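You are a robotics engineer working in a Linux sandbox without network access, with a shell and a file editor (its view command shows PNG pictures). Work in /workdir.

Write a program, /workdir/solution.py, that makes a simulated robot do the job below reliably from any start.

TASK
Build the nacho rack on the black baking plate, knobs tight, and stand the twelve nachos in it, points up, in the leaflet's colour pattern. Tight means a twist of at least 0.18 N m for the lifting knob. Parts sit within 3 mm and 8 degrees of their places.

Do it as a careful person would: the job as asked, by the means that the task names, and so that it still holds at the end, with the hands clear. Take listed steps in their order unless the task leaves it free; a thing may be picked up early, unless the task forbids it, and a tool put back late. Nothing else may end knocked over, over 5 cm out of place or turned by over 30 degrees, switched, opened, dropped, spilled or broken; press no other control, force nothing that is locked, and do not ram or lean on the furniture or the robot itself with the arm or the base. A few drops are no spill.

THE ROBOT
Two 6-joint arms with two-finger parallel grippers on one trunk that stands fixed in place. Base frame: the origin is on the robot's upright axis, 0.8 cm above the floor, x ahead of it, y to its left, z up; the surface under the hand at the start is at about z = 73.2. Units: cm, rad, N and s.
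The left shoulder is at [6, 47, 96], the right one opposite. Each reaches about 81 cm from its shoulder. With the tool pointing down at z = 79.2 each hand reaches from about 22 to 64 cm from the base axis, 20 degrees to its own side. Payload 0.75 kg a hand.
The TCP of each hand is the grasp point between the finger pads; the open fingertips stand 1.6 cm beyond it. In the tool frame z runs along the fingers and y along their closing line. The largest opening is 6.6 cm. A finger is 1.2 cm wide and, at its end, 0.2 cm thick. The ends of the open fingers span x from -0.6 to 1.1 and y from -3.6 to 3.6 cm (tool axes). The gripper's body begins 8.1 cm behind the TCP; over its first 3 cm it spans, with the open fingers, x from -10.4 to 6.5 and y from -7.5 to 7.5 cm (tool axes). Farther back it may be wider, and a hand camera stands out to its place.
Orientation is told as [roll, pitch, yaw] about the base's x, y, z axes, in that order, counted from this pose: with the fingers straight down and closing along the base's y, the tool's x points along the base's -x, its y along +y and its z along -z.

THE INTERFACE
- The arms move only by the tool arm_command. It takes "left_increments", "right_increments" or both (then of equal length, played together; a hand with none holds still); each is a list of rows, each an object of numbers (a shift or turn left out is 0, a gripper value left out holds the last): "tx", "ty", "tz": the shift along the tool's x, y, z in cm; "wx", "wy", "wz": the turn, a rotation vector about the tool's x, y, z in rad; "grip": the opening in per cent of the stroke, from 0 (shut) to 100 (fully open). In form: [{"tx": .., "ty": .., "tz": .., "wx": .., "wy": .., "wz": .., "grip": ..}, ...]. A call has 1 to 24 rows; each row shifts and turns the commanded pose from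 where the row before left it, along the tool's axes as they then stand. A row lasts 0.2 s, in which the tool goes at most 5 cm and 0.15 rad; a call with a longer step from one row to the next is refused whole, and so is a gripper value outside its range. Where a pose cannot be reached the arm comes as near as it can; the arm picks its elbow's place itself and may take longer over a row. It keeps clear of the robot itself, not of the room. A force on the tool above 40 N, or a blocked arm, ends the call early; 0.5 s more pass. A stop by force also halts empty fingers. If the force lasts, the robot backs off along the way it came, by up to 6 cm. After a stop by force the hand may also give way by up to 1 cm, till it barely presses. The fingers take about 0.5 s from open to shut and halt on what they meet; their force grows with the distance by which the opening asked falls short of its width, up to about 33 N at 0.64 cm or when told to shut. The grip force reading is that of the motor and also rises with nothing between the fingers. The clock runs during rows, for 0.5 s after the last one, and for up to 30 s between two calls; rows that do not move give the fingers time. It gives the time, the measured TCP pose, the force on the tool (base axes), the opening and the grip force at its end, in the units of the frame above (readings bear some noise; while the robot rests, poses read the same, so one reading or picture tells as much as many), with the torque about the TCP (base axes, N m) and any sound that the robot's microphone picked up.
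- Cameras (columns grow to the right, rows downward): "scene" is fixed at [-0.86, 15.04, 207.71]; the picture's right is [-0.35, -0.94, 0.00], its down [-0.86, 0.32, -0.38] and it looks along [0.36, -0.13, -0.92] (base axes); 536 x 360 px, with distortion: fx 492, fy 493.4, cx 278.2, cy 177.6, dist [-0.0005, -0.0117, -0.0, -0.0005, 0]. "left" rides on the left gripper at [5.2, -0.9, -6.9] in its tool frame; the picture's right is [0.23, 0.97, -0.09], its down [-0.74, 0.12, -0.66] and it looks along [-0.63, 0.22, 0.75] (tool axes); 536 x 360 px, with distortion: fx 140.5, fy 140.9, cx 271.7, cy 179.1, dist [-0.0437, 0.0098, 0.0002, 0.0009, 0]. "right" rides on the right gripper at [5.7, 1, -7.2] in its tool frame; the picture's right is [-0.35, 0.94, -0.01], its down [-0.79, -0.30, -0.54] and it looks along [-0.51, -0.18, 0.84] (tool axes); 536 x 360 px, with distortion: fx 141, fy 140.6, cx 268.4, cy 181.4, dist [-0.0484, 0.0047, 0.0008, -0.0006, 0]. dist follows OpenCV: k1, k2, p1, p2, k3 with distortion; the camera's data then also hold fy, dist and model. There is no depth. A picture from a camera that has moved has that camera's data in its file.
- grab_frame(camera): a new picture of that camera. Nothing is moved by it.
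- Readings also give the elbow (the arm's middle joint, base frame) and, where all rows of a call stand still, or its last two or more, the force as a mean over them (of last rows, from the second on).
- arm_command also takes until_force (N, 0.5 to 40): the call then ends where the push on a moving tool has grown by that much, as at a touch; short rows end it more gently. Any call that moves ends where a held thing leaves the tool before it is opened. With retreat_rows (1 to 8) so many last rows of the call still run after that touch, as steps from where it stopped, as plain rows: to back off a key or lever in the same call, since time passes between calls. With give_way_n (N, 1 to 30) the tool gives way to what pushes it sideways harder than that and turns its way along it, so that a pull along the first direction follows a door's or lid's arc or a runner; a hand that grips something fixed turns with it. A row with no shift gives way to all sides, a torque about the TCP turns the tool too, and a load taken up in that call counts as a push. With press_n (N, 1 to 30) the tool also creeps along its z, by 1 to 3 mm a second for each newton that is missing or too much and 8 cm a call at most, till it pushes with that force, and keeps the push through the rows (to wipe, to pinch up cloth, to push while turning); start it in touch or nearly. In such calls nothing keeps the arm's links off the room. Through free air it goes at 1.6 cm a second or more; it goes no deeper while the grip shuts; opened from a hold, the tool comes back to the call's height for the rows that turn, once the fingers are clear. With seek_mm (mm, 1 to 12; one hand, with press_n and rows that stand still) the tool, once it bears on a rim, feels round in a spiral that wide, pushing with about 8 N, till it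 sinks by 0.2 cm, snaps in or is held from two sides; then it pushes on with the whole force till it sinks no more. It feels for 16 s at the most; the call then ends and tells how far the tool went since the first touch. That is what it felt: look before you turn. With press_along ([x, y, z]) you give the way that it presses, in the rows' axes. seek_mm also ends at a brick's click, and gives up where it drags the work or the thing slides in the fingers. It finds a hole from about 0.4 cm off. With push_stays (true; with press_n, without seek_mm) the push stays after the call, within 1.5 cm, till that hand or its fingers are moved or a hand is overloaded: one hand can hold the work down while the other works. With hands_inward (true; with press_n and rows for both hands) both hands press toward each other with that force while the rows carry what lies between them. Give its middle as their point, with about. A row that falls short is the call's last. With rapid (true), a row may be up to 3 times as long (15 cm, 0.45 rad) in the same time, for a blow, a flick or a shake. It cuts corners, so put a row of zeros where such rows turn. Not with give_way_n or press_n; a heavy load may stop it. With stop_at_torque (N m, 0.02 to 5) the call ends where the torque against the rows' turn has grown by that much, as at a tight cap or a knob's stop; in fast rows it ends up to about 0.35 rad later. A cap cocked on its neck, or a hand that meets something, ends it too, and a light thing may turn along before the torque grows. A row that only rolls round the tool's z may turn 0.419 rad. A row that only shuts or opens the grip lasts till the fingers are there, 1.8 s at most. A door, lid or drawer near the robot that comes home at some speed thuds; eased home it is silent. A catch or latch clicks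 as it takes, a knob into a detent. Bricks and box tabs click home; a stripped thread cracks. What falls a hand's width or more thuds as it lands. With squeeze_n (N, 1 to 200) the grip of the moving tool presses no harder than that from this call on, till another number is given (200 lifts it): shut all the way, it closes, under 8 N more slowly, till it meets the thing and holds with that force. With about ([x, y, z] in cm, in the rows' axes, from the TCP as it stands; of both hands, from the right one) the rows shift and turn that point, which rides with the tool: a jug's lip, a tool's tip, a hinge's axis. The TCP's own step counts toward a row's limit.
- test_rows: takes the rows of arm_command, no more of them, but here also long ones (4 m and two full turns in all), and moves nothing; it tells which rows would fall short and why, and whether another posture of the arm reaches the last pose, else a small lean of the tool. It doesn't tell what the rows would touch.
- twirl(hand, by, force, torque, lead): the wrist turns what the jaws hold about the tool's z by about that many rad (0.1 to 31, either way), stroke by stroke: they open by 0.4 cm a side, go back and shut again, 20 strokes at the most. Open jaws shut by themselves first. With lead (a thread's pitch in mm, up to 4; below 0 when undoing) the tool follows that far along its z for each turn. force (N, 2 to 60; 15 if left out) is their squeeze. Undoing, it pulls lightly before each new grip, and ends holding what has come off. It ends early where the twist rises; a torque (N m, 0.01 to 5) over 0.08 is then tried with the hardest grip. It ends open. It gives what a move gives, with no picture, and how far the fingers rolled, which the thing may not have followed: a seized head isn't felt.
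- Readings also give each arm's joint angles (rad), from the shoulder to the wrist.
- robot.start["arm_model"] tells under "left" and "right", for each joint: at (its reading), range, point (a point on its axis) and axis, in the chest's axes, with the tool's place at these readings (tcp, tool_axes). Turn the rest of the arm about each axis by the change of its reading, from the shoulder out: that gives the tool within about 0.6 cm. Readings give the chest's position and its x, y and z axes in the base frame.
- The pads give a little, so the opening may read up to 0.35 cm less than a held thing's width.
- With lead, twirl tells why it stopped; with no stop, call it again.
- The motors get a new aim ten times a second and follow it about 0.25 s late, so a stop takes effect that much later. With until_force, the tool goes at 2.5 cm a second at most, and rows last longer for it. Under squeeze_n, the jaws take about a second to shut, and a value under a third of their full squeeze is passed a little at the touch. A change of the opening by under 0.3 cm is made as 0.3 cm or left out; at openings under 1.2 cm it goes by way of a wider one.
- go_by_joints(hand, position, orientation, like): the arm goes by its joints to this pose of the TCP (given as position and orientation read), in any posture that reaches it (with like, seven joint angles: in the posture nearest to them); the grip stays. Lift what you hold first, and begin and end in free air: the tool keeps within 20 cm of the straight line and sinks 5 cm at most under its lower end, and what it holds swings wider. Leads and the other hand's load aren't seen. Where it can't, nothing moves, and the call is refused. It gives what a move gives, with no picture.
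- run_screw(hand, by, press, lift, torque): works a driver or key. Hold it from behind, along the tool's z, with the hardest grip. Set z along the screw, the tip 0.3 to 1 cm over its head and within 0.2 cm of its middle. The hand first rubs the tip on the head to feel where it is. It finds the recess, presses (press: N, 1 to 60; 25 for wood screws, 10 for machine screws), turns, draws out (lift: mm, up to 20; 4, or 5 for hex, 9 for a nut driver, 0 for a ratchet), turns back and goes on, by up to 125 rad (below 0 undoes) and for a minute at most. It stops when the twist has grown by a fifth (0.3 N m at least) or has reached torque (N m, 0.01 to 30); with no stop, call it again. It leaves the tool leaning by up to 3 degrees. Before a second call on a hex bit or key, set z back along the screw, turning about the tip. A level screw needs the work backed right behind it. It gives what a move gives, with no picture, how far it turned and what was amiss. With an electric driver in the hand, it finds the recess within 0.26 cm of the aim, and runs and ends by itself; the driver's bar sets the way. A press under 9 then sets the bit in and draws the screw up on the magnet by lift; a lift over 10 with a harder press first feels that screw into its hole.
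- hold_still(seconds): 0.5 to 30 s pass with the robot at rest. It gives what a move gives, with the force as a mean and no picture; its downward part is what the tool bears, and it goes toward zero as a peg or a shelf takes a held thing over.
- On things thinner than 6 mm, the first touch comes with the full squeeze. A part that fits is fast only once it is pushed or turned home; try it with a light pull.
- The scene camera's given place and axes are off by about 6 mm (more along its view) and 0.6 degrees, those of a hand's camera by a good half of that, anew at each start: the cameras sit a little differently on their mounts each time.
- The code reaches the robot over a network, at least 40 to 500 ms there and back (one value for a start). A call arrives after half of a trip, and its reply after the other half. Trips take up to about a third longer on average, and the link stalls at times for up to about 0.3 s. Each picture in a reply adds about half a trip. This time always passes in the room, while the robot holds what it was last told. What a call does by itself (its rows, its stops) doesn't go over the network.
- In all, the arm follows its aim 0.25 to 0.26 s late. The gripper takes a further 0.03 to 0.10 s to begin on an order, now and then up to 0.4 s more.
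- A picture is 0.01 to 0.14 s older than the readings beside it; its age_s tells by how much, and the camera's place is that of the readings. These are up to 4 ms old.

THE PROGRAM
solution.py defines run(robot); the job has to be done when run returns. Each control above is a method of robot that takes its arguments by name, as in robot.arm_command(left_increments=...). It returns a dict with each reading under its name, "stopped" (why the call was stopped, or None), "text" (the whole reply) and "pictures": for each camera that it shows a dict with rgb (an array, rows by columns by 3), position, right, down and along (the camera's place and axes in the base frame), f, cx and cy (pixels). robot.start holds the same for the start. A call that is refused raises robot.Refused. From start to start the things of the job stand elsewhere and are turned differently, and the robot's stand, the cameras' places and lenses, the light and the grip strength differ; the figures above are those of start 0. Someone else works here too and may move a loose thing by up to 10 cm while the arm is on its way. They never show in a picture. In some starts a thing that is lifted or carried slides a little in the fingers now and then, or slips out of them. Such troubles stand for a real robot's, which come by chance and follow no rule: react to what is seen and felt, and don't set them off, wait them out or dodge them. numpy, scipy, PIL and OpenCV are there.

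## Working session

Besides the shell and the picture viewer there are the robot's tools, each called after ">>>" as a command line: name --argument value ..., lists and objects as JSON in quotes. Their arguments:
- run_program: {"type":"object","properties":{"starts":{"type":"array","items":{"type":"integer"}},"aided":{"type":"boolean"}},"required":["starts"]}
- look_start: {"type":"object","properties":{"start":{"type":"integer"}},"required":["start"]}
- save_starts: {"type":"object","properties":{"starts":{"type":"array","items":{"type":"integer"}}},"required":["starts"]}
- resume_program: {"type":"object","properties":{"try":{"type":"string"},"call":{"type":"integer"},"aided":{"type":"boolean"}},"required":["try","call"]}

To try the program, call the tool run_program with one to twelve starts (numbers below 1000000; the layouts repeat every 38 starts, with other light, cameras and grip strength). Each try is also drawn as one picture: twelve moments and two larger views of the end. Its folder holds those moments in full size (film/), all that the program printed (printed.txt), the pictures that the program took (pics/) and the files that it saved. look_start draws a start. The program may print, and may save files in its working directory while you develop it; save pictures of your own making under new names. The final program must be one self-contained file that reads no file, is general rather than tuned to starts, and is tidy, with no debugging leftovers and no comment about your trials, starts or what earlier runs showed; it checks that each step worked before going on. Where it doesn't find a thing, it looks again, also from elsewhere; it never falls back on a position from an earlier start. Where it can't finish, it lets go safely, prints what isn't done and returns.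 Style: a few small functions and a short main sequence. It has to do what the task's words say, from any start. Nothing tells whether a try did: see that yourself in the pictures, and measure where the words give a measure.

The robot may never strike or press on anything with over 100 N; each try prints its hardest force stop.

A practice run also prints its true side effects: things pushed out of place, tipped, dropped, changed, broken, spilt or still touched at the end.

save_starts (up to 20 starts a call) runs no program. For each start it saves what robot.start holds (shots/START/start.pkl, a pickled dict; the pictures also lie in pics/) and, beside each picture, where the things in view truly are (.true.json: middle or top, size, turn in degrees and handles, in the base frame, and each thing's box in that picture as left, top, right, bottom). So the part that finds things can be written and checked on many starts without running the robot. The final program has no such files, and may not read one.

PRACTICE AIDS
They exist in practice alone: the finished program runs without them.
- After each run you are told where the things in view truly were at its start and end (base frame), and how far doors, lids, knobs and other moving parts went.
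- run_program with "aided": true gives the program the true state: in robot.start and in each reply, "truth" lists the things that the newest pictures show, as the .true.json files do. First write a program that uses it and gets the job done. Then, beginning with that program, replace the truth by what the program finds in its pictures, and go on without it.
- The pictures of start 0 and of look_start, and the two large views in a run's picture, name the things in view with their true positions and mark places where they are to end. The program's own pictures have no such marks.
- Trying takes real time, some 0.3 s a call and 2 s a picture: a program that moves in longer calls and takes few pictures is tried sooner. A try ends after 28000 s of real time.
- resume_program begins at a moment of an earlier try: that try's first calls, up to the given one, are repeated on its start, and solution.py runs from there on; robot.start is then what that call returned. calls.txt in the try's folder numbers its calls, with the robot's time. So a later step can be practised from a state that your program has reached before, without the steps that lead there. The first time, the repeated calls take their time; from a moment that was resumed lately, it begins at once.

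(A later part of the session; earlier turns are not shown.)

```bash
cd /workdir && cat src/a_geometry.py src/b_shapes.py src/c_vision.py
```

```text
"""Builds the nacho rack on the baking plate and loads it as the leaflet shows.

Edge models of the parts are matched in every picture. One Kalman filter holds the poses of
the parts together with the errors of the arms and cameras, so looking also calibrates.
Lengths are in cm, angles in rad, and poses are 4 x 4 matrices in the base frame.
"""
import collections
import functools
import itertools
import operator

import cv2
import numpy as np
from numpy.linalg import inv, norm
from scipy.optimize import linear_sum_assignment
from scipy.spatial import ConvexHull, cKDTree
from scipy.spatial.transform import Rotation

DEG = np.pi / 180


class Trouble(Exception):
    """A step did not work."""


# ---------------------------------------------------------------- poses

def shift(x=0.0, y=0.0, z=0.0):
    pose = np.eye(4)
    pose[:3, 3] = x, y, z
    return pose


def turn(x=0.0, y=0.0, z=0.0):
    pose = np.eye(4)
    pose[:3, :3] = cv2.Rodrigues(np.array([x, y, z], float))[0]
    return pose


def turns(axis, count):
    """Equal steps once round the x, y or z axis."""
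    return [turn(*np.eye(3)[axis] * k * 2 * np.pi / count) for k in range(count)]


def frame(step):
    return shift(*step[:3]) @ turn(*step[3:])


def step_of(pose):
    return np.r_[pose[:3, 3], Rotation.from_matrix(pose[:3, :3]).as_rotvec()]


def scaled(pose, size):
    return shift(*pose[:3, 3] * (size - 1)) @ pose


def apply(pose, points):
    return np.asarray(points) @ pose[:3, :3].T + pose[:3, 3]


def adjoint(pose):
    """Carries a small step in the pose's own axes over to the frame that the pose is given in."""
    axes = pose[:3, :3]
    matrix = np.zeros((6, 6))
    matrix[:3, :3] = matrix[3:, 3:] = axes
    matrix[:3, 3:] = np.cross(pose[:3, 3], axes.T).T
    return matrix


def yaw_of(pose):
    return np.arctan2(pose[1, 0], pose[0, 0])


def downward(x, y, z, yaw=0.0, pitch=0.0):
    """A pose of the tool with its fingers down. At yaw 0 its camera is on the side of -x; pitch lowers the camera."""
    return shift(x, y, z) @ turn(z=yaw * DEG) @ turn(y=(180 - pitch) * DEG)


def off_line(point, a, b):
    """The distance of a point from the stretch between a and b."""
    return norm(a + (b - a) * np.clip((point - a) @ (b - a) / ((b - a) @ (b - a) + 1e-9), 0, 1) - point)


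def grid(*axes):
    return np.array(list(itertools.product(*axes)), float)


def spread(xy, z, tilt, yaw):
    """Standard deviations of a pose, from cm and degrees."""
    return np.array([xy, xy, z, tilt * DEG, tilt * DEG, yaw * DEG])


# ---------------------------------------------------------------- the parts, at nominal size

END_FOR_END = turns(2, 2)


def box(half_x, half_y, low, high):
    return grid((-half_x, half_x), (-half_y, half_y), (low, high))


def oblong(x, y, half_x, half_y, z):
    return np.array([[x + i * half_x, y + j * half_y, z] for i, j in ((1, 1), (-1, 1), (-1, -1), (1, -1))])


def circle(x, radius, z, count=10):
    angle = np.arange(count) * 2 * np.pi / count
    radius = radius / np.cos(np.pi / count)
    return np.c_[x + radius * np.cos(angle), radius * np.sin(angle), np.full(count, z)]


def edge(a, b, face, other, room, step):
    """Rows of point, outward way, the face's normal, the next face's normal and the room to the next edge."""
    count = max(1, round(norm(b - a) / step))
    out = np.cross(b - a, face) / norm(b - a)
    return [np.r_[a + (b - a) * (i + 0.5) / count, out, face, other, room] for i in range(count)]


def rim(corners, room, step, up=(0, 0, 1)):
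    """The edges round an upper face, or round an opening in it where the corners run clockwise."""
    rows = []
    for a, b in zip(corners, np.roll(corners, -1, 0)):
        rows += edge(a, b, up, np.negative(up), room, min(step, max(norm(b - a) / 3, 0.3)))
    return rows


def is_rim(rows):
    return (rows[:, 6:9] * rows[:, 9:12]).sum(1) < -0.999


def outline(corners, room, step):
    """The edges of a convex body, each of which counts where it lies on the silhouette."""
    hull, rows = ConvexHull(corners), []
    for simplex, plane, neighbours in zip(hull.simplices, hull.equations, hull.neighbors):
        for k, other in enumerate(hull.equations[neighbours]):
            if plane[:3] @ other[:3] < 0.9999:
                a, b = corners[np.delete(simplex, k)]
                if np.cross(b - a, plane[:3]) @ (corners[simplex[k]] - a) > 0:
                    a, b = b, a
                rows += edge(a, b, plane[:3], other[:3], room, step)
    return rows


def moved_edges(pose, rows):
    rows = np.array(rows)
    rows[:, :12] = (rows[:, :12].reshape(-1, 3) @ pose[:3, :3].T).reshape(-1, 12)
    rows[:, :3] += pose[:3, 3]
    return rows


def surface(corners, step):
    """Points all over a convex body, about a step apart."""
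    points = []
    for a, b, c in corners[ConvexHull(corners).simplices]:
        shares = grid(*[np.linspace(0, 1, int(2 * norm(side) / step) + 2) for side in (b - a, c - a)])
        points.append(a + shares[shares.sum(1) < 1.001] @ [b - a, c - a])
    points = np.vstack([corners, *points])
    return np.vstack([corners, points[np.unique(np.round(points / step), axis=0, return_index=True)[1]]])


class Shape:
    """Convex bodies, edges to match, and a tint: the colour weights whose sum drops outward across an edge.

    Nachos are seen against all sorts of things, and their tint is simply their colour.
    `alike` lists the turns that leave the shape as it was, and `faces` the ways in which it can lie.
    """

    def __init__(self, name, bodies, edges=(), tint=(0, 0, 0), alike=END_FOR_END, scales=True):
        self.name, self.bodies, self.alike, self.scales = name, bodies, alike, scales
        self.surface = np.vstack([surface(body, 0.3 if scales else 0.6) for body in bodies])
        self.edges = np.array([np.r_[row, tint] for row in edges])
        self.planes = [np.unique(ConvexHull(body).equations.round(6), axis=0) for body in bodies]
        self.skins = [np.vstack([body, np.unique(np.array(outline(body, 1, 0.6))[:, :3].round(3), axis=0)])
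                      for body in bodies]
        self.corners = np.vstack(bodies)
        self.middle = (self.corners.min(0) + self.corners.max(0)) / 2
        self.radius = norm(self.corners - self.middle, axis=1).max()
        self.faces = [shift(z=-apply(roll, self.corners)[:, 2].min()) @ roll for roll in turns(0, 4)]

    def distance(self, points):
        """How far points lie outside the bodies, at least; below zero inside."""
        return np.min([(points @ planes[:, :3].T + planes[:, 3]).max(-1) for planes in self.planes], axis=0)


END, ROWS, COLUMNS = 9.9, (5.7, 1.9, -1.9, -5.7), (-5.9, 0.0, 5.9)
PLATE_TOP, RAIL_TOP, BAR_TOP, KNOB_TOP, NACHO_TOP, NACHO_MIDDLE = 0.7, 1.6, 0.8, 2.8, 4.4, 1.52
SHORT_PIN_TOP, LONG_PIN_TOP, STUD_TOP, SLOT_DEPTH = 1.75, 3.0, 4.3, 0.9
BOARD_SLOTS = [shift(x, y, 0.5) for x, y in grid((-3.6, 3.6), (-4, 0, 4))]


def plate_shape():
    body = np.vstack([box(11.5, 7.8, 0.32, 0.62), box(11.3, 7.6, 0.03, 0.73)])
    posts = [box(0.3, 0.3, PLATE_TOP, top) + (x, y, 0)
             for x in (-END, END) for y, top in ((ROWS[0], LONG_PIN_TOP), (0, STUD_TOP), (ROWS[3], LONG_PIN_TOP))]
    return Shape("plate", [body] + posts, outline(body, 3, 0.6), (0.6, -1.6, 0.5))


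def strip_shape(name, half, top, holes, slots, tint):
    rolls = [shift(z=top / 2) @ roll @ shift(z=-top / 2) for roll in turns(0, 4)]
    side, bottom = rim(oblong(0, 0, half, top / 2, top / 2 + 0.9), 0.6, 0.6), rim(oblong(0, 0, half, 0.9, top), 0.6, 0.6)
    bottom += [row for x, radius in holes for row in rim(circle(x, radius, top)[::-1], radius, 1)]
    upper = bottom + [row for x in slots for row in rim(oblong(x, 0, 2.7, 0.31, top)[::-1], 0.3, 0.9)]
    edges = np.vstack([moved_edges(roll, face) for roll, face in zip(rolls, (upper, side, bottom, side))])
    alike = [end @ roll for end in END_FOR_END for roll in (rolls[:1] if slots else rolls[::2])]
    return Shape(name, [box(half, 0.9, 0, top)], edges, tint, alike)


def knob_shape():
    head = np.vstack([circle(0, radius, z, 16) for radius, z in ((1.26, 1.6), (1.26, 2.62), (1.08, KNOB_TOP))])
    stem = np.vstack([circle(0, 0.645, z, 12) for z in (0, 1.6)])
    return Shape("knob", [head, stem], outline(head, 1, 0.3) + outline(stem, 1, 0.3), (0.45, -1, 0), turns(2, 12))


def board_shape():
    body = box(7.5, 6, 0, 1.5)
    return Shape("board", [body], rim(oblong(0, 0, 7.5, 6, 1.5), 2, 0.6), (1, -0.4, -0.3))


def nacho_shape(name, colour):
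    body = np.vstack([box(half, 0.11, z, z) for half, z in ((2.43, 0), (2.53, 0.17), (0.1, NACHO_TOP))])[::2]
    alike = [shift(z=NACHO_MIDDLE) @ spin @ end @ shift(z=-NACHO_MIDDLE) for spin in turns(1, 3) for end in END_FOR_END]
    return Shape(name, [body], outline(body, 1, 0.2), colour, alike)


def finger_shape(side):
    tip, middle, knuckle, root = (grid(x, side * np.array(y), [z]) for x, y, z in (
        ((-0.15, 0.83), (0, 0.17), 1.53), ((-1.24, 1.44), (0.3, 1.52), -1.5),
        ((-2.6, 3.3), (0.4, 2.9), -4.4), ((-3.7, 3.3), (0.5, 4.0), -8.1)))
    end = np.vstack([tip, middle])
    edges = [row for row in outline(end, 1, 0.15) if row[2] > -1.45]
    return Shape("finger", [end, np.vstack([middle, knuckle, root])], edges, (0, -1, 0), scales=False)


PLATE, KNOB, BOARD = plate_shape(), knob_shape(), board_shape()
RAIL = strip_shape("rail", 10.8, RAIL_TOP, ((-END, 0.29), (END, 0.29)), COLUMNS, (0.5, -0.1, 0.3))
BAR = strip_shape("bar", 6.8, BAR_TOP, ((ROWS[3], 0.29), (0, 0.34), (ROWS[0], 0.29)), (), (0.6, -0.5, 0.6))
NACHOS = (nacho_shape("red nacho", (0.7, 0.37, 0.34)), nacho_shape("green nacho", (0.53, 0.67, 0.32)),
          nacho_shape("yellow nacho", (0.82, 0.76, 0.37)))
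FINGERS = {side: finger_shape(side) for side in (1, -1)}
PALM = Shape("palm", [box(3.4, 6, -20, -8.1)], scales=False)
HAND_ROOM = np.vstack([surface(body, 0.9) for body in (
    box(4.2, 8.3, -20, -7.5), box(9, 3.3, -12, -7.4) - (2, 0, 0), box(2, 3, -12, -5.8) + (5.5, 0, 0))])

# The middle and the width of each colour, as the logarithms of red / green, blue / green and brightness.
TABLE_COLOUR = (-0.23, -0.22, 0), (0.06, 0.07, 0.7)
RACK_COLOUR = (-0.1, -0.1, -0.1), (0.09, 0.11, 1.0)
COLOURS = {
    PLATE: ((-0.11, -0.08, -0.6), (0.1, 0.12, 0.38)),
    BOARD: ((0.11, -0.43, 0.08), (0.14, 0.2, 0.45)),
    RAIL: ((-0.1, -0.13, 0.38), (0.1, 0.12, 0.35)),
    BAR: ((-0.11, -0.09, 0.3), (0.095, 0.11, 0.55)),
    KNOB: ((0.78, -0.3, 0.15), (0.3, 0.4, 0.5)),
    NACHOS[0]: ((0.6, -0.1, -0.35), (0.27, 0.28, 0.5)),
    NACHOS[1]: ((-0.23, -0.69, -0.35), (0.13, 0.25, 0.6)),
    NACHOS[2]: ((0.07, -0.68, -0.2), (0.12, 0.18, 0.6)),
}
# The same for what stands in a board's slot, taken against the board's own colour.
SLOT_COLOURS = {
    NACHOS[0]: ((0.51, 0.4, -0.56), (0.1, 0.14, 0.2)),
    NACHOS[1]: ((-0.33, -0.22, -0.61), (0.06, 0.08, 0.2)),
    NACHOS[2]: ((-0.02, -0.21, -0.32), (0.07, 0.08, 0.2)),
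    None: ((-0.03, 0.03, 0.02), (0.05, 0.06, 0.15)),
}
COUNTS = dict(zip(COLOURS, (1, 2, 4, 2, 2, 4, 4, 4)))
ENOUGH = dict(zip(COLOURS, (0.62, 0.62, 0.78, 0.75, 0.75, 0.3, 0.3, 0.3)))  # The share of the edges that has to show.


# ---------------------------------------------------------------- pictures

def camera_pose(picture):
    pose = shift(*picture["position"])
    u, _, v = np.linalg.svd(np.stack([picture["right"], picture["down"], picture["along"]], 1))
    pose[:3, :3] = u @ v
    return pose


class View:
    """A picture of a hand's camera, with the stance of its arm and the matches made in it."""

    def __init__(self, arm, picture):
        self.arm, self.picture, self.matches = arm, picture, {}
        self.rgb = cv2.GaussianBlur(np.float32(picture["rgb"]), (0, 0), 0.6)
        self.size = np.array(self.rgb.shape[1::-1])
        self.pose = camera_pose(picture)
        self.stance = self.pose @ inv(arm.mount), arm.width

    def enter(self):
        """Puts the arm as it stood for this picture."""
        self.arm.stand(*self.stance)
        self.pose = self.arm.camera.pose

    def project(self, points):
        """Pixels of points in the camera's frame; those outside the lens' field go far off."""
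        lens = self.picture
        k1, k2, p1, p2, k3 = lens["dist"]
        depth = np.maximum(points[..., 2], 1e-3)
        x, y = points[..., 0] / depth, points[..., 1] / depth
        r = x * x + y * y
        gain = 1 + r * (k1 + r * (k2 + r * k3))
        u = lens["f"] * (x * gain + 2 * p1 * x * y + p2 * (r + 2 * x * x)) + lens["cx"]
        v = lens["fy"] * (y * gain + p1 * (r + 2 * y * y) + 2 * p2 * x * y) + lens["cy"]
        sound = (r < 6) & (1 + r * (3 * k1 + r * (5 * k2 + 7 * r * k3)) > 0.3)
        return np.where(sound[..., None], np.stack([u, v], -1), -1000.0)

    def pixels(self, points):
        return self.project(apply(inv(self.pose), points))

    def cover(self, nodes, above=0):
        """A mask of the pixels that the nodes' bodies cover, as far as they are above a height."""
        mask = np.zeros(self.size[::-1], np.uint8)
        for node in nodes:
            for skin in node.shape.skins:
                points = apply(node.pose, skin * node.size)
                pixels = self.pixels(points[points[:, 2] > above])
                pixels = np.int32(pixels[pixels[:, 0] > -1000] + 0.5)
                if len(pixels):
                    cv2.fillConvexPoly(mask, cv2.convexHull(pixels), 1)
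        return cv2.dilate(mask, np.ones((3, 3)))

    def shows(self, pixels, cover):
        u, v = np.moveaxis(np.int32(pixels + 0.5).clip(0, self.size - 1), -1, 0)
        return self.within(pixels) & (cover[v, u] == 0)

    def within(self, pixels, border=3):
        return ((pixels >= border) & (pixels < self.size - 1 - border)).all(-1)

    def sample(self, pixels):
        colours = cv2.remap(self.rgb, np.float32(pixels), None, cv2.INTER_LINEAR, borderMode=cv2.BORDER_REPLICATE)
        return colours * self.arm.gain

    def hues(self, pixels):
        red, green, blue = np.moveaxis(np.log(self.sample(pixels) + 0.03), -1, 0)
        return red - green, blue - green, np.maximum(np.maximum(red, green), blue)


def likeness(hues, colour, lenience=1):
    return 1 / (1 + sum(((value - mean) / (width * lenience)) ** 2 for value, mean, width in zip(hues, *colour)) ** 3)


def crossed(planes, eye, points):
    """Which of the lines from the eye to the points pass through a convex body."""
    start = planes[:, :3] @ eye + planes[:, 3]
    rate = (points - eye) @ planes[:, :3].T
    at = -start / np.where(abs(rate) < 1e-9, 1e-9, rate)
    enter = np.where(rate <= -1e-9, at, 0).max(1)
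    leave = np.where(rate > -1e-9, at, 1).min(1)
    return np.maximum(enter, 0) < np.minimum(leave, 1)


class Match:
    """Fits a shape's edges to a view, near a pose and within that pose's covariance.

    The result is a step in the shape's own axes, followed by a change of scale.
    """
    ACROSS = np.arange(-3.5, 3.6, 0.5)
    STIFF = np.diag((1, 1, 1, 1e6, 1e6, 1e6, 1e6))

    def __init__(self, view, node, covariance, hidden):
        self.view, self.edges, self.start, self.scale, self.hidden = view, node.edges, node.pose, node.size, hidden
        self.step, self.bloom, self.quality, self.count, self.doubt = np.zeros(7), 0.0, 0.0, 0, 0.0
        self.covariance, self.shape, self.lenience = covariance + 1e-10 * np.eye(7), node.shape, 2.1 if node.held else 1.5
        self.prior = inv(self.covariance)
        if self.choose_edges():
            self.search(1.0)
            self.search(0.25)
        for width in (1.2, 0.7, 0.45):
            if (width < 1 or self.choose_edges()) and self.count:
                self.refine(width)

    @property
    def pose(self):
        return self.start @ frame(self.step[:6])

    @property
    def sound(self):
        """The wider the search was, the more it takes to trust its result."""
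        quality, share = (np.interp(self.doubt, (1, 8), bounds) for bounds in ((0.45, 0.75), (0.1, 0.4)))
        return self.quality > quality and (self.share > share or self.count > 60)

    def evidence(self, covariance):
        """The log likelihood of the edges found, had the pose this covariance."""
        widened = np.eye(7) + self.information @ covariance
        return (self.pull @ covariance @ np.linalg.solve(widened, self.pull) - np.linalg.slogdet(widened)[1]) / 2

    def choose_edges(self):
        rows = self.edges
        sight = (inv(self.pose) @ self.view.pose)[:3, 3] - rows[:, :3] * self.scale
        unlit = is_rim(rows) & (rows[:, 12] > 0.5) & (rows[:, 6:9] @ self.start[2, :3] < 0.7)
        self.rows = rows[((sight * rows[:, 6:9]).sum(1) > 0) & ((sight * rows[:, 9:12]).sum(1) < 0) & ~unlit]
        pixels, _, _, room = self.lay_out()
        inside = self.view.within(pixels)
        self.rows = self.rows[inside & (room > 1.2)]
        self.rows = self.rows[~self.hidden(apply(self.pose, self.rows[:, :3] * self.scale))]
        self.share = len(self.rows) / max(1, (~inside | (room > 1.2)).sum())
        self.count = len(self.rows) if len(self.rows) >= 8 else 0
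        return self.count

    def lay_out(self):
        """The edges' pixels, their outward normals, how a step moves them and their room in pixels."""
        rows, size, project = self.rows, self.scale + self.step[6], self.view.project
        seen = inv(self.view.pose) @ self.pose
        points = apply(seen, rows[:, :3] * size)
        pixels = project(points)
        rate = (project(points[:, None] + 1e-3 * seen[:3, :3].T) - pixels[:, None]) * 1e3
        along = np.einsum("nij,ni->nj", rate, np.cross(rows[:, 6:9], rows[:, 3:6]))
        normal = along[:, ::-1] * (-1, 1) / (norm(along, axis=1)[:, None] + 1e-9)
        slope = np.einsum("nij,nj->ni", rate, normal)
        moves = np.c_[slope, np.cross(rows[:, :3] * size, slope), (rows[:, :3] * slope).sum(1)]
        room = rows[:, 12] * np.where(is_rim(rows), abs((slope * rows[:, 3:6]).sum(1)), norm(slope, axis=1))
        return pixels, normal, moves, room

    def drops(self, pixels, normal, across):
        """How much the shape's colour falls off at distances across each edge."""
        line = pixels[:, None] + across[:, None] * normal[:, None]
        side = (normal[:, ::-1] * (-1, 1))[:, None]
        colours, tints = sum(self.view.sample(line + k * side) for k in (-1, 0, 1)) / 3, self.rows[:, None, 13:]
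        level = (colours * tints).sum(2)
        if self.shape not in NACHOS:
            return -np.gradient(level, across, axis=1)
        unlike = norm(colours - (0.3 + 0.7 * level[..., None] / (tints[0] ** 2).sum()) * tints, axis=2)
        inside = likeness(self.view.hues(line - 1.2 * normal[:, None]), COLOURS[self.shape], self.lenience)
        return 1.6 * inside * np.gradient(unlike, across, axis=1)

    def search(self, share):
        """Looks through a wide uncertainty with ever narrower clouds of trial steps."""
        pixels, normal, moves, _ = self.lay_out()
        cloud = self.covariance * share ** 2
        doubt = np.percentile(np.sqrt(((moves @ cloud) * moves).sum(1)), 90)
        self.doubt = max(self.doubt, doubt)
        if doubt < 0.8:
            return
        span = int(min(3 * doubt + 4, 70))
        score = np.tanh(self.drops(pixels, normal, np.arange(-span, span + 1.0)) / 0.1).clip(0) ** 2
        chance, mean, weight = np.random.default_rng(0), np.zeros(7), self.worth(moves)
        starts = np.arange(len(score)) * score.shape[1]
        for blur in np.geomspace(max(doubt / 4, 1.0), 0.8, 4 if doubt < 3 else 9):
            soft = cv2.GaussianBlur(score, (2 * int(3 * blur) + 1, 1), blur).ravel() * np.sqrt(blur)
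            steps = mean + chance.standard_normal((500, 7)) @ np.linalg.cholesky(cloud).T
            at = np.int32(steps @ moves.T + span + 0.5).clip(0, 2 * span)
            whole = steps + self.step
            worth = 60 * soft[starts + at] @ weight - 0.5 * ((whole @ self.prior) * whole).sum(1)
            best = steps[np.argsort(-worth)[:40]]
            mean, cloud = best[:10].mean(0), 0.8 * np.cov(best.T) + 0.2 * cloud
        self.step += mean

    def worth(self, moves):
        """Weights that favour the few edges which alone fix a direction, such as a rail's ends."""
        leverage = ((moves @ inv(moves.T @ moves + self.STIFF)) * moves).sum(1) ** 0.6
        return leverage / leverage.sum()

    def refine(self, width):
        pixels, normal, moves, _ = self.lay_out()
        drop = self.drops(pixels, normal, self.ACROSS)
        before, here, after = drop[:, :-2], drop[:, 1:-1], drop[:, 2:]
        peaks = here * (here >= before) * (here > after) * np.exp(-0.5 * (self.ACROSS[1:-1] / (2.5 * width)) ** 2)
        at = np.arange(len(drop)), peaks.argmax(1)
        bend = np.maximum(2 * here[at] - before[at] - after[at], 1e-6)
        offset = self.ACROSS[1:-1][at[1]] + 0.25 * (after[at] - before[at]) / bend
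        clear = ((here[at] * (peaks[at] > 0) - 0.025) / 0.035).clip(0, 1)
        aim = offset + moves @ self.step
        for _ in range(3):
            weight = clear / (1 + ((aim - moves @ self.step - self.bloom) / width) ** 2) ** 2
            weight = weight / (0.3 ** 2 * (1 + weight.sum() / 40))
            common = weight / (weight.sum() + 1 / 0.25 ** 2)
            lever = (moves - common @ moves).T * weight
            self.information, self.pull = lever @ moves, lever @ aim
            self.step = np.linalg.solve(self.information + self.prior, self.pull)
            self.bloom = np.clip(common @ (aim - moves @ self.step), -0.5, 0.7)
        self.fits = clear * (abs(aim - moves @ self.step - self.bloom) < 0.8)
        self.quality = self.fits @ self.worth(moves)
```

```bash
cd /workdir && cat src/d_world.py src/e_arm.py src/f_scene.py
```

```text
# ---------------------------------------------------------------- the filter

class Node:
    """A frame whose place on its parent is estimated, with or without a shape. `fitted` marks a part in its seat."""

    def __init__(self, world, parent, local, doubt, shape=None):
        self.world, self.shape, self.joint = world, shape, np.eye(4)
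        self.span = slice(6 * len(world.nodes), 6 * len(world.nodes) + 6)
        self.put(parent, local, doubt)

    @property
    def pose(self):
        return (self.parent.pose if self.parent else np.eye(4)) @ self.joint @ self.local

    @property
    def size(self):
        return self.world.scale if self.shape.scales else 1.0

    @property
    def middle(self):
        return apply(self.pose, self.shape.middle * self.size)

    @property
    def points(self):
        return apply(self.pose, self.shape.surface * self.size)

    @property
    def edges(self):
        """Its own edges and those of the rack's parts that are fitted on it."""
        parts = [part for part in self.parts if part.fitted and part.shape not in NACHOS]
        return np.vstack([self.shape.edges] + [moved_edges(scaled(part.local, 1 / self.size), part.shape.edges) for part in parts])

    @property
    def parts(self):
        return [node for node in self.world.nodes if node.parent is self]

    @property
    def held(self):
        return self.parent.shape is PALM

    @property
    def upright(self):
        return max((self.pose @ alike)[2, 2] for alike in self.shape.alike) > 0.98

    @property
    def found(self):
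        return self.shape not in COLOURS or self.parent is not None and self.parent.found

    def distance(self, points):
        return self.shape.distance(apply(inv(self.pose), points) / self.size) * self.size

    def lever(self, at):
        """How the filter's state moves this frame, as a step of the pose `at` fixed to it."""
        rows = self.parent.lever(at) if self.parent else np.zeros((6, len(self.world.covariance)))
        rows[:, self.span] = adjoint(inv(at) @ self.pose)
        return rows

    def put(self, parent, local, doubt):
        """Forgets where the frame was, and sets it on a parent."""
        self.parent, self.local, self.fitted = parent, local, False
        self.fade(np.zeros(6), doubt)

    def fit(self, parent, local):
        self.put(parent, local, np.zeros(6))
        self.fitted = True

    def lose(self):
        self.put(None, np.eye(4), np.zeros(6))

    def fade(self, kept, doubt):
        """Keeps a share of each error and adds a fresh doubt."""
        covariance = self.world.covariance
        covariance[self.span] *= np.asarray(kept)[:, None]
        covariance[:, self.span] *= kept
        self.loosen(np.diag(np.square(doubt)))

    def loosen(self, covariance):
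        self.world.covariance[self.span, self.span] += covariance


class Filter:
    """The joint estimate of all frames, with the parts' common scale as its last entry."""
    ROOM = 47

    def __init__(self):
        self.nodes, self.scale = [], 1.0
        self.covariance = np.diag(np.r_[np.zeros(6 * self.ROOM), 0.05 ** 2])

    def add(self, parent, local, doubt, shape=None):
        self.nodes.append(Node(self, parent, local, doubt, shape))
        return self.nodes[-1]

    def save(self):
        return self.scale, self.covariance.copy(), {node: node.local for node in self.nodes}

    def restore(self, saved):
        self.scale, self.covariance, places = saved
        for node, local in places.items():
            node.local = local

    def relation(self, node, other):
        """How the state moves a node against another and changes its size, and the covariance of both."""
        pose = node.pose
        rows = np.vstack([node.lever(pose) - other.lever(pose), np.zeros(len(self.covariance))])
        rows[6, -1] = node.shape.scales
        return rows, rows @ self.covariance @ rows.T

    def update(self, rows, information, pull):
        cross = self.covariance @ rows.T
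        gain = cross @ inv(np.eye(len(rows)) + information @ rows @ cross)
        self.covariance -= gain @ information @ cross.T
        self.covariance += (self.covariance.T - self.covariance) / 2
        change = gain @ pull
        self.scale += change[-1]
        for node in self.nodes:
            node.local = node.local @ frame(change[node.span])


# ---------------------------------------------------------------- the arms

UPPER_ARM, FOREARM, WRIST = (5.955, 0, 30), 30, 19.97
STRETCH, SHOULDER_STOP = 60.3, 1.212
PLATFORM = 17.1, 84.8  # The arms keep clear of their platform, out to this x and up to this z.
BACKLASH, SAG = np.array([2, 14, 6, 3, 3, 3]) / 1000, np.array([0, 10, 0, 0, 0, 0]) / 1000
JOINT_AXES, RELUCTANCE = (5, 4, 4, 5, 4, 5), (100, 50, 200, 100, 70, 70)
LEAST_TURN = np.array([1, 1.5, 3, 2, 2, 2]) / 1000
WOBBLE = spread(0.04, 0.04, 0.12, 0.12)


class Arm:
    """An arm's chain of frames, each with its estimated error, and its last readings."""

    def __init__(self, world, name, start):
        self.world, self.name, self.side = world, name, 1 if name == "left" else -1
        self.shoulder = np.array([6, 47 * self.side, 96.0])
        self.reading = self.command = self.told_pose(start)
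        self.mount = inv(self.reading) @ camera_pose(start["pictures"][name])
        self.gain = np.float32(1)
        self.links = [world.add(None, shift(*self.shoulder), (0.6, 0.3, 0.3, 0.001, 0.001, 0.001))]
        for axis, doubt in zip(JOINT_AXES, (0.6, 0.6, 0.6, 1.5, 1.5, 3)):
            self.links.append(world.add(self.links[-1], np.eye(4), np.eye(6)[axis] * doubt * DEG))
        self.tool = world.add(self.links[-1], np.eye(4), WOBBLE, PALM)
        self.tool.joint = shift(z=WRIST)
        self.camera = world.add(self.tool, self.mount, spread(0.3, 0.3, 0.4, 0.4))
        self.fingers = [world.add(self.tool, np.eye(4), (0, 0.02, 0, 0, 0, 0), FINGERS[side]) for side in (1, -1)]
        self.read(start)

    def told_pose(self, reply):
        pose = shift(*reply[self.name + "_position"])
        pose[:3, :3] = Rotation.from_euler("xyz", reply[self.name + "_orientation"]).as_matrix() * (-1, 1, -1)
        return pose

    def read(self, reply):
        self.force, self.moment = (np.array(reply[self.name + key]) for key in ("_ft_force", "_moment"))
        self.squeezing = reply[self.name + "_gripper_force"] > 5
        self.stand(self.told_pose(reply), reply[self.name + "_width"])

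    def stand(self, reading, width):
        """Sets the chain to a reading. The tool's own small error is renewed the more, the farther it has moved."""
        kept = np.exp(-norm(step_of(inv(self.reading) @ reading) / (40, 40, 40, 2, 2, 2)))
        self.tool.local = frame(step_of(self.tool.local) * kept)
        self.tool.fade(np.full(6, kept), WOBBLE * np.sqrt(1 - kept ** 2))
        self.reading, self.width = reading, width
        for link, joint in zip(self.links[1:], self.joint_frames(self.angles(reading))):
            link.joint = joint
        for finger, side in zip(self.fingers, (1, -1)):
            finger.joint = shift(y=side * width / 2)

    @staticmethod
    def joint_frames(q):
        return (turn(z=q[0]), turn(y=q[1]), shift(*UPPER_ARM) @ turn(y=q[2]),
                shift(z=FOREARM) @ turn(z=q[3]), turn(y=q[4]), turn(z=q[5]))

    def pose_of(self, angles):
        return np.linalg.multi_dot([shift(*self.shoulder), *self.joint_frames(angles), shift(z=WRIST)])

    def wrist(self, pose):
        return pose[:3, 3] - WRIST * pose[:3, 2] - self.shoulder

    def angles(self, pose):
        """The joint angles that give a pose, or that stretch toward it."""
        x, y, z = wrist = self.wrist(pose)
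        upper, crook = norm(UPPER_ARM), np.arctan2(UPPER_ARM[0], UPPER_ARM[2])
        far = min(norm(wrist), upper + FOREARM - 0.05)
        rise = np.arccos((upper ** 2 + far ** 2 - FOREARM ** 2) / (2 * upper * far))
        bend = np.arccos((far ** 2 - upper ** 2 - FOREARM ** 2) / (2 * upper * FOREARM))
        q = np.arctan2(y, x), np.arctan2(np.hypot(x, y), z) - rise - crook, bend + crook
        m = (turn(z=q[0]) @ turn(y=q[1] + q[2])).T @ pose
        return np.r_[q, np.arctan2(m[1, 2], m[0, 2]), np.arccos(m[2, 2]), np.arctan2(m[2, 1], -m[2, 0])]

    def angles_for(self, pose):
        """The joint readings at which the tool truly has a pose."""
        angles = self.angles(pose)
        for _ in range(3):
            chain = [joint @ link.local for joint, link in zip(self.joint_frames(angles), self.links[1:])]
            true = np.linalg.multi_dot([self.links[0].pose, *chain, self.tool.joint @ self.tool.local])
            angles = self.angles(self.pose_of(angles) @ inv(true) @ pose)
        return angles

    @property
    def load(self):
        return next((thing for thing in self.world.things if thing.parent is self.tool), None)

    @property
    def other(self):
        return self.world.arms[self.side > 0]

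    @property
    def rolled(self):
        return self.angles(self.reading)[5]

    @property
    def slack(self):
        """How far each joint's command is ahead of the joint."""
        return self.angles(self.command) + SAG - self.angles(self.reading)

    def line(self, start, end, pace):
        """Poses on the straight way between two postures, with the wrist turning as its joints allow."""
        a, b = self.pose_of(start)[:3, 3], self.pose_of(end)[:3, 3]
        for count in itertools.count(int(norm(b - a) / pace) + 1):
            poses = [self.pose_of(angles) for angles in np.linspace(start, end, count + 1)]
            for pose, point in zip(poses, np.linspace(a, b, count + 1)):
                pose[:3, 3] = point
            if all(norm(step_of(inv(p) @ q)[3:]) < 0.145 for p, q in zip(poses, poses[1:])):
                return poses[1:]

    def reachable(self, pose):
        """The nearest pose, turned the same way, that neither the stretched arm nor the shoulder's stop rules out."""
        wrist = self.wrist(pose)
        angles = self.angles(shift(*wrist * min(0, STRETCH / norm(wrist) - 1)) @ pose)
        angles[1] = min(angles[1], SHOULDER_STOP)
        return shift(*self.wrist(self.pose_of(angles)) - wrist) @ pose

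    def rows(self, path):
        path = [self.reachable(pose) for pose in path]
        steps = [step_of(inv(a) @ b) for a, b in zip([self.command] + path, path)]
        self.command = path[-1]
        return [dict(zip(("tx", "ty", "tz", "wx", "wy", "wz"), step.round(6).tolist())) for step in steps]

    def route(self, poses, pace):
        """The commands that take the tool through true poses, with each joint's backlash taken up first."""
        stops = [self.angles(self.reading)] + [self.angles_for(pose) for pose in poses]
        slack, path = self.slack.clip(-BACKLASH, BACKLASH), []
        for start, end in zip(stops, stops[1:]):
            slack = np.where(abs(end - start) > 0.0005, np.sign(end - start) * BACKLASH, slack)
            path += self.line(self.angles((path or [self.command])[-1]), start + slack - SAG, 4)
            path += self.line(start + slack - SAG, end + slack - SAG, pace)
        return path + path[-1:]

    def anchor(self, before):
        """Joints that have turned freely have their backlash taken up, which tells where the command now stands."""
        after = self.angles(self.reading)
        slack = np.where(abs(after - before) > 0.0035, np.sign(after - before), self.slack).clip(-BACKLASH, BACKLASH)
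        self.command = self.pose_of(after + slack - SAG)

    def move(self, *poses, pace=4.0):
        before = self.angles_for(poses[-2]) if len(poses) > 1 else self.angles(self.reading)
        self.world.drive({self: self.route(poses, pace)})
        self.anchor(before)

    def ease(self):
        """Takes the command back to where the arm is, so that it presses on nothing."""
        end = self.angles(self.reading) + self.slack.clip(-BACKLASH / 2, BACKLASH / 2) - SAG
        self.world.drive({self: self.line(self.angles(self.command), end, 4)})

    def send(self, rows, **options):
        return self.world.call(self.world.robot.arm_command, **{self.name + "_increments": rows}, **options)

    def roll(self, angle, step, ahead=0.0, rests=0, **options):
        """Turns the tool about its own axis, and tells whether that was stopped."""
        count = int(abs(angle) / step) + 1
        stopped = self.send([{"wz": float(angle / count), "tz": ahead / count}] * count + [{}] * rests, **options)["stopped"]
        self.command = self.reading if stopped else self.command @ shift(z=ahead) @ turn(z=angle)
        return stopped

    def nudge(self, at, step, sharpness):
        """Moves a frame that rides with the tool by a small step. The shoulder, which sticks most, only sinks."""
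        rows = self.tool.lever(at)
        rates = np.stack([rows[:, link.span][:, axis] for link, axis in zip(self.links[1:], JOINT_AXES)], 1)
        system = np.vstack([rates * sharpness[:, None], np.diag(RELUCTANCE)])
        way = np.linalg.lstsq(system, np.r_[step * sharpness, np.zeros(6)], rcond=None)[0]
        way[1] = max(way[1], 0)
        way /= max(1, abs(way).max() / 0.1)
        sense = np.sign(way) * (abs(way) > LEAST_TURN)
        way += sense * np.maximum(0.6 * BACKLASH - sense * self.slack, 0)
        start = self.angles(self.command)
        self.world.drive({self: self.line(start, start + way, 1.5)})

    def grip(self, width, **options):
        self.send([{"grip": float(np.clip(width / 0.066, 0, 100))}], **options)


# ---------------------------------------------------------------- what lies on the table

IN_SLOT = (0.1, 0.03, 0.02, 2 * DEG, 0.3 * DEG, 0.7 * DEG)
IN_HAND = (0.08, 0.03, 0.08, 1 * DEG, 1 * DEG, 0.7 * DEG)
PLAY_LYING = np.diag(spread(0.7, 0, 0, 6) ** 2)
PLAY_SEATED = np.diag(spread(0.2, 0.3, 5, 3) ** 2)
PLAY_HELD = np.diag(np.square((0.5, 0.04, 0.4, 1.5 * DEG, 8 * DEG, 0.7 * DEG)))


class World(Filter):
    """The arms and the things, kept up to date from pictures."""

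    def __init__(self, robot):
        super().__init__()
        self.robot, self.reply = robot, robot.start
        self.table = self.add(None, shift(z=74), (0, 0, 0.8, 0, 0, 0))
        self.arms = [Arm(self, name, robot.start) for name in ("left", "right")]
        self.plate, *_ = [self.add(None, np.eye(4), np.zeros(6), shape) for shape in COUNTS for _ in range(COUNTS[shape])]
        self.hills, self.homes = np.zeros(CELLS.shape[:2], np.float32), {}

    def call(self, control, **arguments):
        self.reply = control(**arguments)
        self.refresh()
        return self.reply

    def refresh(self):
        """Puts the arms as they stand now."""
        for arm in self.arms:
            arm.read(self.reply)

    def drive(self, paths, **options):
        """Leads the arms' commands through lists of poses, all in the same time."""
        count = max(map(len, paths.values()))
        rows = {arm.name + "_increments": arm.rows([path[k * len(path) // count] for k in range(count)])
                for arm, path in paths.items()}
        for first in range(0, count, 24):
            part = {name: steps[first:first + 24] for name, steps in rows.items()}
            reply = self.call(self.robot.arm_command, **part, **options)
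            stopped = reply["stopped"] or next((key for key in reply if "out of reach" in key), None)
            if stopped:
                for arm in paths:
                    arm.command = arm.reading
                raise Trouble(stopped)

    def shoot(self, arm):
        return View(arm, self.robot.grab_frame(camera=arm.name)["pictures"][arm.name])

    def look(self, arm, *keen):
        for thing in keen:
            thing.loosen(self.play(thing) / 1000)
        arm.tool.loosen(np.diag(WOBBLE ** 2) / 10)
        view = self.shoot(arm)
        self.see(view, keen=keen)
        return view

    @property
    def level(self):
        return self.table.pose[2, 3]

    def all(self, *shapes):
        return [node for shape in shapes for node in self.nodes if node.shape is shape and node.found]

    def lost(self, *shapes):
        return [node for node in self.nodes if node.shape in shapes and not node.parent]

    @property
    def things(self):
        return self.all(*COLOURS)

    def play(self, thing):
        """The covariance of the ways in which a thing can come to shift."""
        if thing.held:
            carry = adjoint(inv(thing.local))
            return carry @ PLAY_HELD @ carry.T * thing.shape.scales
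        return PLAY_LYING if thing.parent is self.table and thing.local[2, 2] > 0.9999 else PLAY_SEATED

    def see(self, view, things=None, keen=()):
        """Matches whatever has not yet been matched in a view; things in `keen` are sought more widely."""
        view.enter()
        fingers = view.arm.fingers if view.arm.width > 4 else []
        for node in fingers + (things or self.things):
            near = norm(node.middle - view.pose[:3, 3]) < min(50, 17 * node.shape.radius) and not node.fitted
            if near and not (node in view.matches and view.matches[node].sound):
                view.matches[node] = self.track(view, node, node in keen)
                view.pose = view.arm.camera.pose

    def screen(self, view, node):
        """A function that tells which points of a node are hidden from a view."""
        eye, middle, bodies = view.pose[:3, 3], node.middle, []
        for other in self.nodes:
            if other.shape and other.found and off_line(other.middle, eye, middle) < other.shape.radius + node.shape.radius + 1:
                into = np.diag([1 / other.size] * 3 + [1]) @ inv(other.pose)
                own = other is node or other.fitted and other.parent is node
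                bodies += [(into, planes + (0, 0, 0, 0.04 if own else -0.09)) for planes in other.shape.planes]

        def hidden(points, beyond=0.3):
            points = points + beyond * (eye - points) / norm(eye - points, axis=1)[:, None]
            return np.any([crossed(planes, apply(into, eye), apply(into, points)) for into, planes in bodies], axis=0)
        return hidden

    def track(self, view, node, keen):
        rows, sure = self.relation(node, view.arm.camera)
        play, hidden = np.pad(self.play(node), (0, 1)), self.screen(view, node)
        match = Match(view, node, 2 * sure + 0.01 * play, hidden)
        if match.count and (keen or match.quality < 0.5):
            wide = Match(view, node, 2 * sure + play, hidden)
            if wide.quality > max(0.6, match.quality + 0.03) and wide.sound:
                match = wide
        if match.sound:
            if match.quality > 0.6 and match.evidence(sure + play) > match.evidence(sure) + 5:
                node.loosen(play[:6, :6])
            self.update(rows, match.information, match.pull)
        return match
```

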